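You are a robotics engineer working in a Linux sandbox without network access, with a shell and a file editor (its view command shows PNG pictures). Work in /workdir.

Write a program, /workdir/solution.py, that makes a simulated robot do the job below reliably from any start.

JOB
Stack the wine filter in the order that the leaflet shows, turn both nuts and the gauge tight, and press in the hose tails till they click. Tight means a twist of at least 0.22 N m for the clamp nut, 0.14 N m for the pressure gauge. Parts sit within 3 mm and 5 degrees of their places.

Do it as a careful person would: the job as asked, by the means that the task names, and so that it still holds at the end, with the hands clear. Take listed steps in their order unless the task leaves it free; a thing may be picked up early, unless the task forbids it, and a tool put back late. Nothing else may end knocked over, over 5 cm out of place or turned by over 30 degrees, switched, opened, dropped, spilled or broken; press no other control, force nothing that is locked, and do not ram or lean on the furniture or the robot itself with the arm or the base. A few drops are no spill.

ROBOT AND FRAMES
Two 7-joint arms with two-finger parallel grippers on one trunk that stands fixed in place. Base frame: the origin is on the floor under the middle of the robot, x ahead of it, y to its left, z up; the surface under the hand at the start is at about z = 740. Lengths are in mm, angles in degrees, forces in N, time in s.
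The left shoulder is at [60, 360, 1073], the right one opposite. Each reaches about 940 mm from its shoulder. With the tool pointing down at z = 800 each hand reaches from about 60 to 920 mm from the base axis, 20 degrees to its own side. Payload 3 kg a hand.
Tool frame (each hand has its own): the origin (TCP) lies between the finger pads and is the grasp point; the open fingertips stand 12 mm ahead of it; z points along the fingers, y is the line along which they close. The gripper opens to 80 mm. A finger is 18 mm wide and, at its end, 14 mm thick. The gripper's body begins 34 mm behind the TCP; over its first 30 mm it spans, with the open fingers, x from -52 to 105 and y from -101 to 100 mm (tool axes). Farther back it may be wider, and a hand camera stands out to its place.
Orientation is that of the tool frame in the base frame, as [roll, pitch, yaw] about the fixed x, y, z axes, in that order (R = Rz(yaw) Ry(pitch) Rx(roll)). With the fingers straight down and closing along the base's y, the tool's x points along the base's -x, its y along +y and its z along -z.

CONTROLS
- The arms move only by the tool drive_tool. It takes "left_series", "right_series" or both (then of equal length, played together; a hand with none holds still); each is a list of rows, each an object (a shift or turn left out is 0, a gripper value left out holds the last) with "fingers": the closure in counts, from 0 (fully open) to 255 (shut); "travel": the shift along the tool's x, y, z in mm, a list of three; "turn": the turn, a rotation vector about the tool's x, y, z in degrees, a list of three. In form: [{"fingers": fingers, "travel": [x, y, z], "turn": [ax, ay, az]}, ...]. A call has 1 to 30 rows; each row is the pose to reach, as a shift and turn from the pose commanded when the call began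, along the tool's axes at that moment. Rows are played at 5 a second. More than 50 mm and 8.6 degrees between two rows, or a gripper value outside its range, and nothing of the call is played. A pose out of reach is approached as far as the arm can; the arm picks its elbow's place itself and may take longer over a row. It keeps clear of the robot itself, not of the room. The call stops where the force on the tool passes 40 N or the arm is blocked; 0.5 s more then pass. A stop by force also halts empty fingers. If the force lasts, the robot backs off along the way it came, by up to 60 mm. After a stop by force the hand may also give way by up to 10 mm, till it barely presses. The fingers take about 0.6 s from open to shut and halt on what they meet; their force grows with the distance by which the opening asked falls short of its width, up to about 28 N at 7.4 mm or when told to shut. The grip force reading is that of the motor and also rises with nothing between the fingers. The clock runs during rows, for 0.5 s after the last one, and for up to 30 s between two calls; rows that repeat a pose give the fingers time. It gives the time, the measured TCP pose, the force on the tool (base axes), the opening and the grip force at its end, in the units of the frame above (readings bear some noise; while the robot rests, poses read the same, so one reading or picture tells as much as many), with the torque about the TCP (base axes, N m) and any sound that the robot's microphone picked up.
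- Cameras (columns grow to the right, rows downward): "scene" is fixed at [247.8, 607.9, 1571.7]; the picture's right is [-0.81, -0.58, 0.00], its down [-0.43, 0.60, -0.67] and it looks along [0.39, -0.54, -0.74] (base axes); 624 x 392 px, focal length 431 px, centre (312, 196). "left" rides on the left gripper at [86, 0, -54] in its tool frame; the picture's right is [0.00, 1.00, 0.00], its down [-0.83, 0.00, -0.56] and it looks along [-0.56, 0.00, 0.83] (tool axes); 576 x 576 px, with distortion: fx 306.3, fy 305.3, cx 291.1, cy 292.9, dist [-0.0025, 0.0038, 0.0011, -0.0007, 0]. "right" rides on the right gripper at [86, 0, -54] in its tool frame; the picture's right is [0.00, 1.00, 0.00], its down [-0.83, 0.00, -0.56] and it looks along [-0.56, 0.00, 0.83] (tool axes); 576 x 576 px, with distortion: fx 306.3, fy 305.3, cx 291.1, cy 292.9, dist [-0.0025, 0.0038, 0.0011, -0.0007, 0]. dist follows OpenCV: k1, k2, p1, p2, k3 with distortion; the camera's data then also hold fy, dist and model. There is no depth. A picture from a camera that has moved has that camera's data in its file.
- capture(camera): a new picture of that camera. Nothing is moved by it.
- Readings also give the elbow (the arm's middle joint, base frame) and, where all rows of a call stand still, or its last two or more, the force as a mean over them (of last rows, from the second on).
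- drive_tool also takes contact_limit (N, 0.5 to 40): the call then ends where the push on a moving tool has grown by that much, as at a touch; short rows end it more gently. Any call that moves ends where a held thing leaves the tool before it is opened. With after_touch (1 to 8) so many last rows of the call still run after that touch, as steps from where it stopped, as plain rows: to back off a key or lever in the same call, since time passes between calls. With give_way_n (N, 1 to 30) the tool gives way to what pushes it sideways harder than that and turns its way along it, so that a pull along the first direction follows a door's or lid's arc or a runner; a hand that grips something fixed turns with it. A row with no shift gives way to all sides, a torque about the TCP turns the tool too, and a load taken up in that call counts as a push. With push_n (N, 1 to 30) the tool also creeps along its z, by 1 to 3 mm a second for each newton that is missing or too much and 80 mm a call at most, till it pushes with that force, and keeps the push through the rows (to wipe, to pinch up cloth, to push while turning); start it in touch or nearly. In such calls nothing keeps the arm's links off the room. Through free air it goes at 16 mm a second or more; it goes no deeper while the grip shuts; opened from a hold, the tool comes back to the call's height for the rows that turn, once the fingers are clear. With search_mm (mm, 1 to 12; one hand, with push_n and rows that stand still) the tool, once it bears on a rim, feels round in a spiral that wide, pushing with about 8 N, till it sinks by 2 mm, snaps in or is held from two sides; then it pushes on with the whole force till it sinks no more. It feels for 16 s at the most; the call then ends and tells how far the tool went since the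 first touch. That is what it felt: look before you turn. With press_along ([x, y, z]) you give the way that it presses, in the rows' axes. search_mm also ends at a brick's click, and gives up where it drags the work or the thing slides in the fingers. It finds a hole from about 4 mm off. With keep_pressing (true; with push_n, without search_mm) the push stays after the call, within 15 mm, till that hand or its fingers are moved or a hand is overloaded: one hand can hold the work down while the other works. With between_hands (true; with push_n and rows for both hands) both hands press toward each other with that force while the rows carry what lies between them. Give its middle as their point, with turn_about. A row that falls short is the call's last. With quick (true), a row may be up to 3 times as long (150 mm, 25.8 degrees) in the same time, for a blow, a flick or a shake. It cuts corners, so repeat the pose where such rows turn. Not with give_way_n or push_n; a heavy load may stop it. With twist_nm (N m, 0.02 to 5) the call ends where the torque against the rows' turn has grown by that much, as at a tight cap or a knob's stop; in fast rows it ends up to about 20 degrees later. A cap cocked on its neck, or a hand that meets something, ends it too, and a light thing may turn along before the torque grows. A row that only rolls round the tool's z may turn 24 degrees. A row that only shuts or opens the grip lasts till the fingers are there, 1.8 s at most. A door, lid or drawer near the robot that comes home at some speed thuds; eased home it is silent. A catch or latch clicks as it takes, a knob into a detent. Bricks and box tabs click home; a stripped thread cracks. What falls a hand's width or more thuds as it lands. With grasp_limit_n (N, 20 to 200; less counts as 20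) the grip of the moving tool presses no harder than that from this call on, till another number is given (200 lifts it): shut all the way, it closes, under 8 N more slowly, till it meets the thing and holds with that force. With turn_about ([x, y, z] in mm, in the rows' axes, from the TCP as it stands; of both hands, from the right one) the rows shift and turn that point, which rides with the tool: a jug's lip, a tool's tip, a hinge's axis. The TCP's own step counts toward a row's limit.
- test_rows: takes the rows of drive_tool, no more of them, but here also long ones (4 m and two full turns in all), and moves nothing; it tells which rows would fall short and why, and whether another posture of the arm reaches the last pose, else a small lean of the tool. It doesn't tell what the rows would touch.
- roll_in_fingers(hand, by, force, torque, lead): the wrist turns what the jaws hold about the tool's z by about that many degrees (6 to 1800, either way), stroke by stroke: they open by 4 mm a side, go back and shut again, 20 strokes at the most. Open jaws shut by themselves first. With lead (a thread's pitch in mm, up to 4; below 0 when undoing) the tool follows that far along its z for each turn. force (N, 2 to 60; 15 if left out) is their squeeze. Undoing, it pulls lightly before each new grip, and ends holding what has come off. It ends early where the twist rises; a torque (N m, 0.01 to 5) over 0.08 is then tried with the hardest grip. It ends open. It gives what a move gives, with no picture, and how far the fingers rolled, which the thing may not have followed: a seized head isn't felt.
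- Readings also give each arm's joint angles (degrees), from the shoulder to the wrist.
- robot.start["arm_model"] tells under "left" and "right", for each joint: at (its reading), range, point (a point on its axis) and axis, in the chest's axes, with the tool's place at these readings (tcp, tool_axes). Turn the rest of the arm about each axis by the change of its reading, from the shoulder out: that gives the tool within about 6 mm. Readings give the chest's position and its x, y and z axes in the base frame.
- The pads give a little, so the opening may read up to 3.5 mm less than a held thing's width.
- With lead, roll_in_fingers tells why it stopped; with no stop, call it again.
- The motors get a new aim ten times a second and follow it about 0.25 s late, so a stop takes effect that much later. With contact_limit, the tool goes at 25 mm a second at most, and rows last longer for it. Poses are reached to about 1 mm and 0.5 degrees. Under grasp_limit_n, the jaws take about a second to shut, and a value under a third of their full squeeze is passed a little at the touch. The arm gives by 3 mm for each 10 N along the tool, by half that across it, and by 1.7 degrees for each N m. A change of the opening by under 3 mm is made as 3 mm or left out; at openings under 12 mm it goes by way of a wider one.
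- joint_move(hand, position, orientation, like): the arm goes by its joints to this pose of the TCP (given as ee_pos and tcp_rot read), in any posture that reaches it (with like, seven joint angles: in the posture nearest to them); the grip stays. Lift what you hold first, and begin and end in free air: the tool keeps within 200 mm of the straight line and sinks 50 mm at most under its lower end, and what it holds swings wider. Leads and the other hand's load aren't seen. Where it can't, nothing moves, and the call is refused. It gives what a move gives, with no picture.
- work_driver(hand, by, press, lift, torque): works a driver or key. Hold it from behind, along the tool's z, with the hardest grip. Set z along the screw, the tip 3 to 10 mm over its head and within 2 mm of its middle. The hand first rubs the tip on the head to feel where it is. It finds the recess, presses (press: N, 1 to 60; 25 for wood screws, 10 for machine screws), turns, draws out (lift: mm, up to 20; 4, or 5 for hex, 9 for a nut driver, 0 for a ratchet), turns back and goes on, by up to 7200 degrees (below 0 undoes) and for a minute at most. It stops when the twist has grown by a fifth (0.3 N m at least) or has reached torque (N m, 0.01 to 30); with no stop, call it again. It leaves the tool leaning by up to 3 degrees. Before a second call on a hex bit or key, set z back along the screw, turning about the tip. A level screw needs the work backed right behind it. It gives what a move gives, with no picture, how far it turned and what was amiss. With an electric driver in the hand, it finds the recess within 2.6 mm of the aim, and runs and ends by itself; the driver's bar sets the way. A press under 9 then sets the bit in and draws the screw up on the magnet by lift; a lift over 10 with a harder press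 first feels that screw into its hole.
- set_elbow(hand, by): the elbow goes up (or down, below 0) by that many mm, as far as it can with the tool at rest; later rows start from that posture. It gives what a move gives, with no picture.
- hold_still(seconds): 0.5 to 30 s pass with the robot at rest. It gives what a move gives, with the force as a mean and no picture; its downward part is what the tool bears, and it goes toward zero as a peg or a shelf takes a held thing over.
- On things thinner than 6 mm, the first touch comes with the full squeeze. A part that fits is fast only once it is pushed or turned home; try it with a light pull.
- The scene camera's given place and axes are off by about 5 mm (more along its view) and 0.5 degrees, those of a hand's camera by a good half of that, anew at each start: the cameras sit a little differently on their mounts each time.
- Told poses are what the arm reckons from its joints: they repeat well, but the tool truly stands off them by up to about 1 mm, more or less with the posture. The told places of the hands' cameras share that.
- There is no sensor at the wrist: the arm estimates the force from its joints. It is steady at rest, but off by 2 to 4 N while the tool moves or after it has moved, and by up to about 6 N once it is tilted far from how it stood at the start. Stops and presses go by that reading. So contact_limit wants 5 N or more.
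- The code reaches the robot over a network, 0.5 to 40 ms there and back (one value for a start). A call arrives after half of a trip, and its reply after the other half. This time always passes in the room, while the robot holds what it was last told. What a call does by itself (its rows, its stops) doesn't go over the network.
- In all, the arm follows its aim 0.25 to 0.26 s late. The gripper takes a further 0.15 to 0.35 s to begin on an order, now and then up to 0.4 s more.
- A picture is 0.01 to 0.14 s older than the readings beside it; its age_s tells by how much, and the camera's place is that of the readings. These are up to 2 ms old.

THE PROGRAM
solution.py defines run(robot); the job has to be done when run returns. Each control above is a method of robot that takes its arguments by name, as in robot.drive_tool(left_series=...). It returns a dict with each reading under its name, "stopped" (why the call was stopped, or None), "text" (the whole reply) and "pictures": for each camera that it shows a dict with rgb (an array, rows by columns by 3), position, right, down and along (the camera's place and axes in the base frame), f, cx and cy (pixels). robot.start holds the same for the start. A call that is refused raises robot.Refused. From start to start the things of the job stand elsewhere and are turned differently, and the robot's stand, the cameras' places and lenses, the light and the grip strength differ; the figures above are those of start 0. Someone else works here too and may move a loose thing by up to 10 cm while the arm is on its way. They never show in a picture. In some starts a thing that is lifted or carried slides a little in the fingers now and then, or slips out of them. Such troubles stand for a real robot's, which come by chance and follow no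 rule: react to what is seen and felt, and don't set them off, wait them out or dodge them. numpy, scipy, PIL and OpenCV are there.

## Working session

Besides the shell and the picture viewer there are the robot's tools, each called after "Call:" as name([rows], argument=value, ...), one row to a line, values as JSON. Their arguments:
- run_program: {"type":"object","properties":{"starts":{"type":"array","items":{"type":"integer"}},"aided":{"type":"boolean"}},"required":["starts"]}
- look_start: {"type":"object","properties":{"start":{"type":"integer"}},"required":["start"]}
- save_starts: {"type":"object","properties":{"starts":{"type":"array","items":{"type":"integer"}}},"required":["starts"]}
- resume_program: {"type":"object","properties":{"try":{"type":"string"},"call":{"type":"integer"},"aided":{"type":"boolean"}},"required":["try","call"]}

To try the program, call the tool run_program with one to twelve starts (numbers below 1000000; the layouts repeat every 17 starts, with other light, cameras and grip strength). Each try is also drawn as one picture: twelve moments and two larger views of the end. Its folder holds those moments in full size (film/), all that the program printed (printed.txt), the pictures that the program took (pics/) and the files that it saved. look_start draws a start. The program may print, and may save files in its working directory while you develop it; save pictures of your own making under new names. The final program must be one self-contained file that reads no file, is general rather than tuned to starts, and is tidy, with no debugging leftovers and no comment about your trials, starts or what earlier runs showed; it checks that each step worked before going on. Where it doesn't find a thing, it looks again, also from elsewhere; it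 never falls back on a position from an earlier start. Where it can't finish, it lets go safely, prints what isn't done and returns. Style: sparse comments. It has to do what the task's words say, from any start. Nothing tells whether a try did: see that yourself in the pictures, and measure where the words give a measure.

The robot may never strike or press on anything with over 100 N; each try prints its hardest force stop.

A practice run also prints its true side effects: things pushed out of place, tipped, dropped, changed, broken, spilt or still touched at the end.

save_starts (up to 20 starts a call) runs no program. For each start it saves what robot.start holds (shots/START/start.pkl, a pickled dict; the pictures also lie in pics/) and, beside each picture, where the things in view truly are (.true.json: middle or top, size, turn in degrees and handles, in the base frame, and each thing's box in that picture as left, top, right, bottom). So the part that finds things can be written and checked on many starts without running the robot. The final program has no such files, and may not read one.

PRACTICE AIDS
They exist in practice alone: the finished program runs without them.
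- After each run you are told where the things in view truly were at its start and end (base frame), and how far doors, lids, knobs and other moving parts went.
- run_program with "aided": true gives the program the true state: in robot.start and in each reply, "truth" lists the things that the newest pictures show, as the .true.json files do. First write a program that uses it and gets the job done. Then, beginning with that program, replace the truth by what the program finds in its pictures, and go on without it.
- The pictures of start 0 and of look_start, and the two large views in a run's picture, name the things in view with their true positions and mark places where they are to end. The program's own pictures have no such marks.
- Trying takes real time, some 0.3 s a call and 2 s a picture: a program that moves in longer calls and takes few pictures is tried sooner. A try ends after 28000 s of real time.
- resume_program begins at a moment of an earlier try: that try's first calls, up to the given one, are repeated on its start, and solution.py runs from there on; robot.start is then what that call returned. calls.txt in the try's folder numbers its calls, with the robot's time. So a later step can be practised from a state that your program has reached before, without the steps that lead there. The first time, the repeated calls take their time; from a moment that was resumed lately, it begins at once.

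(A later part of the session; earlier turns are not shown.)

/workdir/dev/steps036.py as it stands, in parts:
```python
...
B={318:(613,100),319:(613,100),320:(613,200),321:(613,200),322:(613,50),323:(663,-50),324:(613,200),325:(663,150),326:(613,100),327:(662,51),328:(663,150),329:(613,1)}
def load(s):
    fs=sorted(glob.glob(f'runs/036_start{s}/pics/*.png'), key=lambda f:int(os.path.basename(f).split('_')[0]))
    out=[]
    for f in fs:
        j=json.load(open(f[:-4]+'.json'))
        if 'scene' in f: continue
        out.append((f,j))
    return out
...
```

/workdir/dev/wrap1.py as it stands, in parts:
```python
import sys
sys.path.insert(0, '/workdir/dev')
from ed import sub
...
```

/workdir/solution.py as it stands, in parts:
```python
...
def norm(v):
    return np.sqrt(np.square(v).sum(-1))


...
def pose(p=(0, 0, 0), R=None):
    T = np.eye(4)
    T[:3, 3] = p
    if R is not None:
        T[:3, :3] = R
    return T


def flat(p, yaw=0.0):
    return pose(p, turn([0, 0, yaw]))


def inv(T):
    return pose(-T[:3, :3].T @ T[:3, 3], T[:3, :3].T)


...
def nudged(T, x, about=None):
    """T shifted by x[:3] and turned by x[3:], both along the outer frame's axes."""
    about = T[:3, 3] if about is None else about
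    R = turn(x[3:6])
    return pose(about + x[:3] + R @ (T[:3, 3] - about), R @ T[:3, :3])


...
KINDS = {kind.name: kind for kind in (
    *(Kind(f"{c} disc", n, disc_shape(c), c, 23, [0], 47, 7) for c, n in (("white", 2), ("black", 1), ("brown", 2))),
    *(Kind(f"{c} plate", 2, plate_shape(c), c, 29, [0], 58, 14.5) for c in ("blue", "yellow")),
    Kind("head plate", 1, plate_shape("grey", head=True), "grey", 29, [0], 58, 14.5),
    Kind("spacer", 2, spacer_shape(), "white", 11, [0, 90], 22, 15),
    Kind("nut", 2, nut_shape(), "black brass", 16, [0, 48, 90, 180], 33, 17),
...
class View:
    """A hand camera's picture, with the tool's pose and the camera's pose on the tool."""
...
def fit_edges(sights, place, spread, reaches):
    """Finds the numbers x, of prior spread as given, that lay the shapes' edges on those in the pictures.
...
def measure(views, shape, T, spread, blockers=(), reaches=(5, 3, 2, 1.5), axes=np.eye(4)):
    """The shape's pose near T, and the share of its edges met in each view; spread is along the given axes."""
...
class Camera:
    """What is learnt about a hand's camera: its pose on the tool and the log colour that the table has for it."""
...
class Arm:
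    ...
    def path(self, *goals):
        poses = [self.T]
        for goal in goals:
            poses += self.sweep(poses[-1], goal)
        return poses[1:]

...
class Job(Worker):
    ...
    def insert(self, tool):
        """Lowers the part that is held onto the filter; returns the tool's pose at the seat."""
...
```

View /workdir/view/steps036.png

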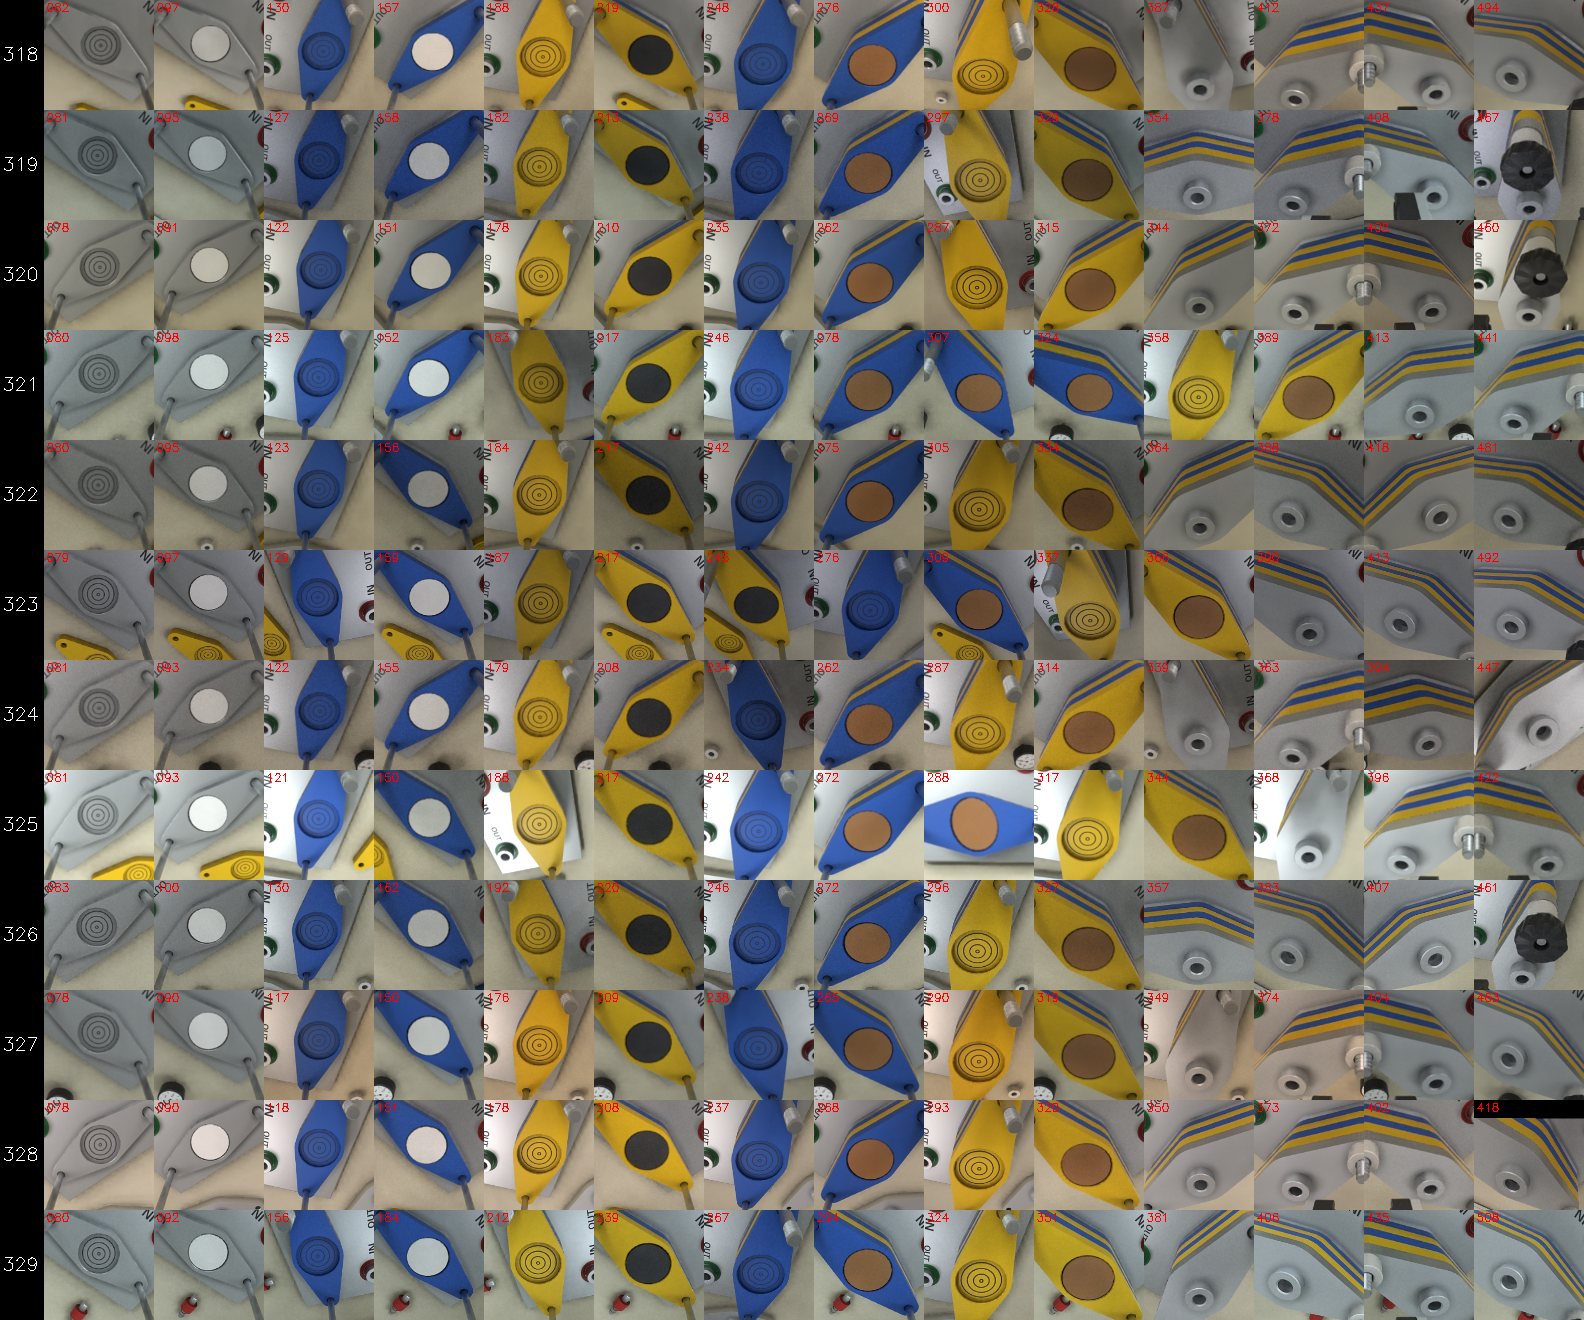

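```bash
cd /workdir && cat > dev/heights036.py <<'EOF'
import sys; sys.path.insert(0,'/workdir'); sys.path.insert(0,'/workdir/dev')
import numpy as np, cv2, json, os
import solution as S
from steps036 import load, B
def view(f,j):
    cam=S.Camera()
    T=S.pose(j['position'],np.c_[j['right'],j['down'],j['along']])
    pic=dict(j,rgb=cv2.imread(f)[:,:,::-1])
    return S.View(pic,T@S.inv(S.MOUNT),60,cam)
for s in B:
    L=load(s)
    base=S.flat((*B[s],740),0)
    level=S.FIRST_TOP+5*S.PITCH; head=level-S.PITCH
    stack=[(S.KINDS[n].shape,S.flat((0,0,S.FIRST_TOP+i*S.PITCH),90)) for i,n in enumerate(("blue plate","yellow plate","blue plate","yellow plate","head plate"))]
    parts={'nutL':('nut',(0,65,head+S.HEAD+S.SPACER)),'nutR':('nut',(0,-65,head+S.HEAD+S.SPACER)),'gauge':('gauge',(0,0,head+S.BOSS-7.9)),
           'red':('red tail',(-65,52,S.PORT_TOP-S.SPIGOT)),'green':('green tail',(-65,-52,S.PORT_TOP-S.SPIGOT))}
    res={k:[] for k in parts}
    for n,(f,j) in enumerate(L[-16:]):
        if np.linalg.norm(np.array(j['position'])-(*B[s],830))>330: continue
        v=view(f,j)
        sights=[(v,S.BASE,[(sh,base@T) for sh,T in stack])]+[(v,sh,[(a,base@b) for a,b in stack if b is not T]) for sh,T in stack]
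        x,met=S.fit_edges(sights,lambda x:[S.inv(v.T)@S.nudged(base,x)@T for T in [np.eye(4)]+[T for _,T in stack]],(4,4,4,.7,.7,1),(9,7,5,3,2,1.5))
        if np.mean(met)<0.4: continue
        b=S.nudged(base,x)
        for k,(name,p) in parts.items():
            if k=='green' and n<15: continue
            fits=[]
            for dz in (0,3,6):
                T,m=S.measure([v],S.KINDS[name].shape,b@S.flat(np.add(p,(0,0,dz)),90),(.3,.3,2,.5,.5,.1),[(sh,b@T) for sh,T in stack])
                fits.append((m[0],(S.inv(b)@T)[2,3]-p[2]))
            if max(fits)[0]>0.5: res[k].append(max(fits)[1])
    print(s,{k:(round(float(np.median(r)),1),len(r)) if r else None for k,r in res.items()})
EOF
python dev/heights036.py
python - <<'EOF'
import sys; sys.path.insert(0,'/workdir/dev')
import os; os.chdir('/workdir')
from steps036 import *
rows=[]
for s,lo,hi in ((318,340,390),(329,105,160)):
    L=[(f,j) for f,j in load(s) if lo<=int(os.path.basename(f).split('_')[0])<=hi]
    t=[cv2.resize(cv2.imread(f),(260,260)) for f,j in L]
    for im,(f,j) in zip(t,L): cv2.putText(im,f'{s} '+os.path.basename(f)[:3],(4,16),0,0.55,(0,0,255),2)
    t=(t+[np.zeros((260,260,3),np.uint8)]*12)[:12]
    rows+=[np.hstack(t[:6]),np.hstack(t[6:])]
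cv2.imwrite('view/down036.png',np.vstack(rows))
EOF
```

```text
318 {'nutL': (0.1, 1), 'nutR': (-0.0, 1), 'gauge': (3.6, 1), 'red': (-0.2, 1), 'green': None}
319 {'nutL': (-0.2, 3), 'nutR': (0.2, 1), 'gauge': (-0.6, 3), 'red': (0.2, 2), 'green': (-0.2, 1)}
320 {'nutL': (0.1, 3), 'nutR': (-0.1, 1), 'gauge': (-0.5, 3), 'red': (0.1, 2), 'green': (-0.1, 1)}
321 {'nutL': (-0.3, 5), 'nutR': (-0.0, 6), 'gauge': (-0.1, 8), 'red': (-0.1, 3), 'green': (0.1, 1)}
322 {'nutL': (-0.1, 3), 'nutR': (-0.3, 2), 'gauge': (-0.3, 3), 'red': (0.1, 3), 'green': (0.7, 1)}
323 {'nutL': (-0.6, 5), 'nutR': (-0.2, 2), 'gauge': (-0.8, 4), 'red': (0.2, 3), 'green': (1.5, 1)}
324 {'nutL': (0.0, 2), 'nutR': (0.2, 1), 'gauge': (-0.1, 1), 'red': (-0.1, 2), 'green': (0.3, 1)}
325 {'nutL': (-0.3, 5), 'nutR': (-0.4, 4), 'gauge': (-0.4, 4), 'red': (0.3, 1), 'green': (-0.2, 1)}
326 {'nutL': (0.1, 2), 'nutR': (0.1, 2), 'gauge': (-0.3, 3), 'red': (-0.0, 3), 'green': (0.2, 1)}
327 {'nutL': (0.4, 5), 'nutR': (0.4, 3), 'gauge': (0.2, 7), 'red': (0.6, 3), 'green': (0.0, 1)}
328 {'nutL': (-0.3, 5), 'nutR': (-0.4, 4), 'gauge': (-0.3, 3), 'red': (1.0, 2), 'green': (0.2, 1)}
329 {'nutL': (0.4, 7), 'nutR': (-0.1, 6), 'gauge': (-0.2, 7), 'red': (0.1, 2), 'green': (-0.2, 1)}
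```

View /workdir/view/down036.png

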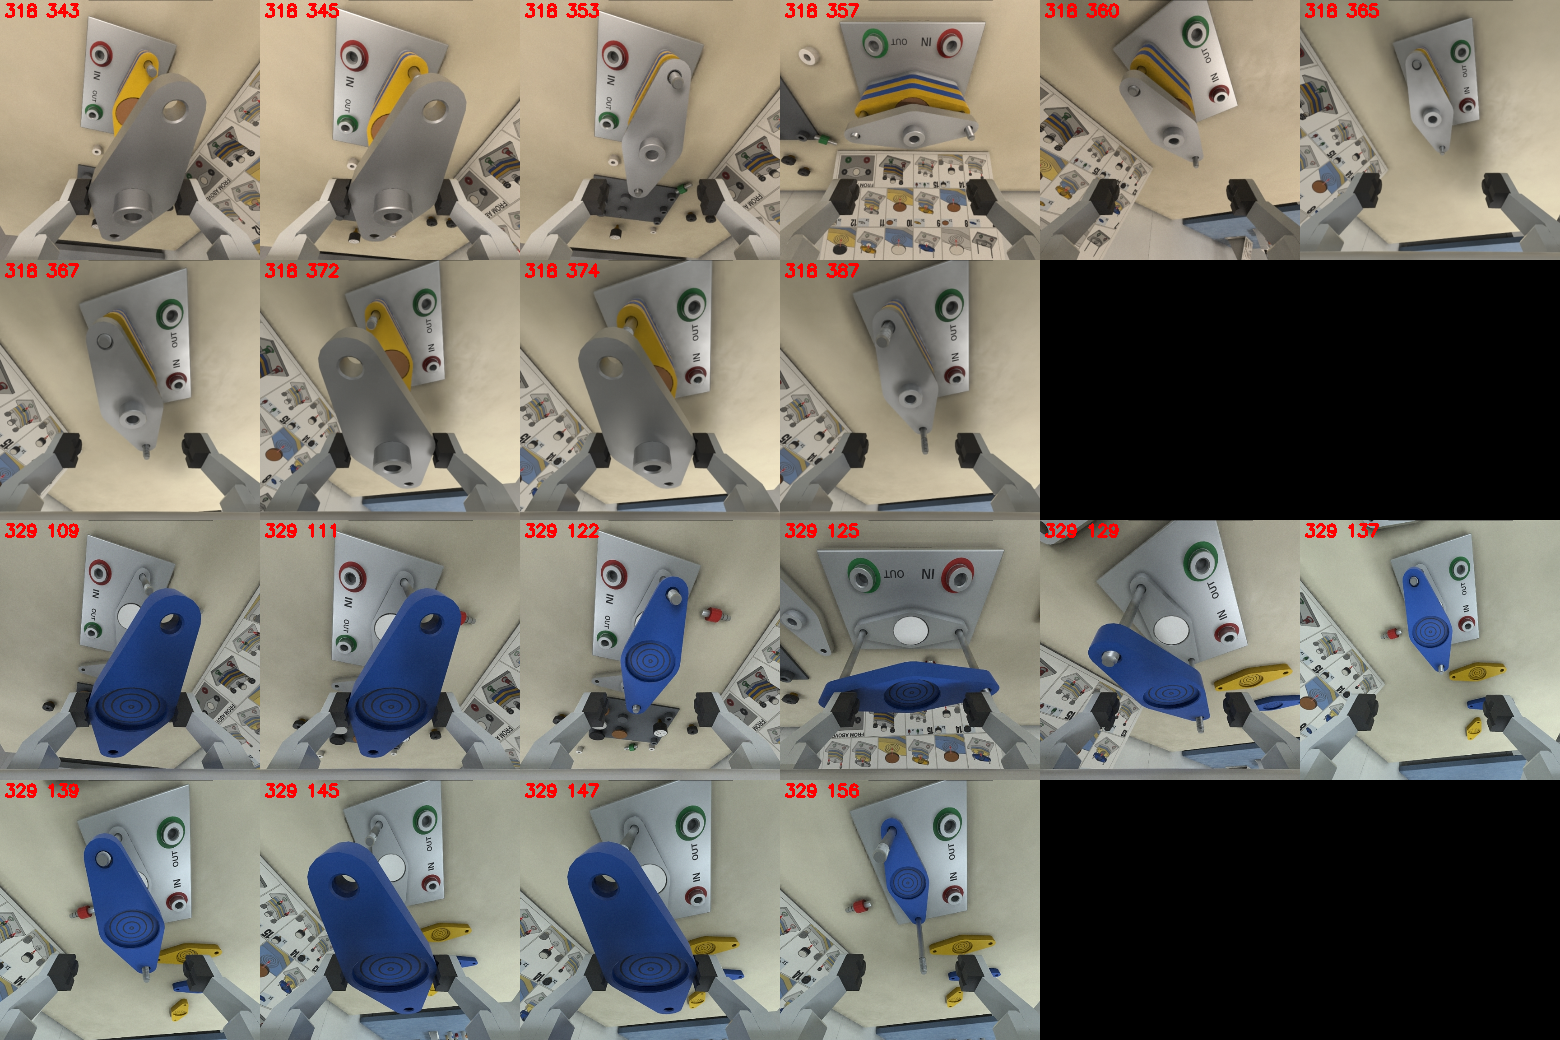

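```bash
cd /workdir && python - <<'EOF'
import sys; sys.path.insert(0,'/workdir/dev')
from steps036 import *
rows=[]
def strip(s,lo,hi,n=12,size=130):
    L=[(f,j) for f,j in load(s) if lo<=int(os.path.basename(f).split('_')[0])<=hi]
    t=[cv2.resize(cv2.imread(f),(size,size),interpolation=cv2.INTER_AREA) for f,j in L]
    for im,(f,j) in zip(t,L): cv2.putText(im,f'{s} '+os.path.basename(f)[:5],(2,11),0,0.4,(0,0,255),1)
    t+= [np.zeros((size,size,3),np.uint8)]*(-len(t)%n)
    return [np.hstack(t[i:i+n]) for i in range(0,len(t),n)]
rows+=strip(321,278,345)+strip(323,217,270)+strip(323,390,730)+strip(326,520,720)
cv2.imwrite('view/slips036.png',np.vstack(rows)); print(len(rows))
EOF
cmp solution.py runs/036_start321/solution.py && echo same file as tried
```

```text
11
same file as tried
```

View /workdir/view/slips036.png

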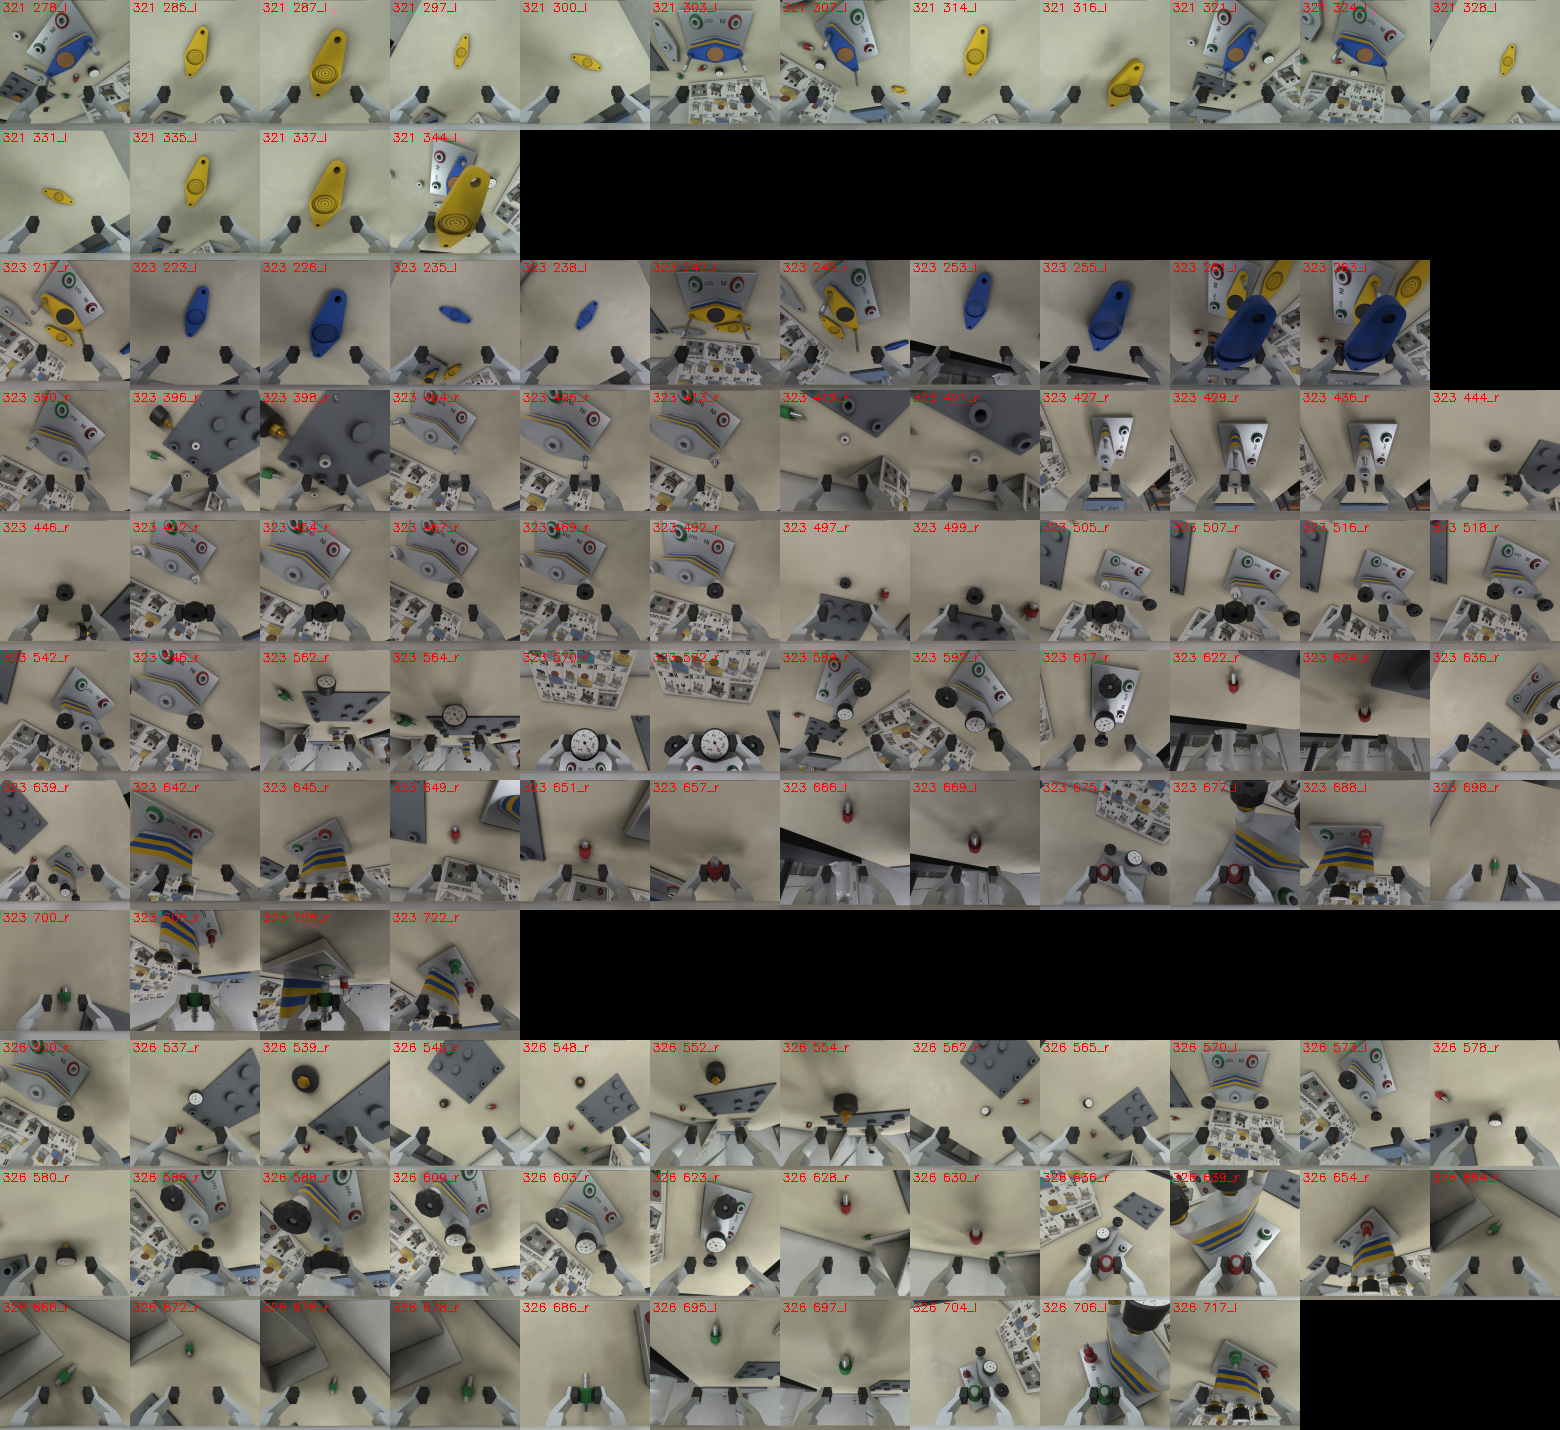

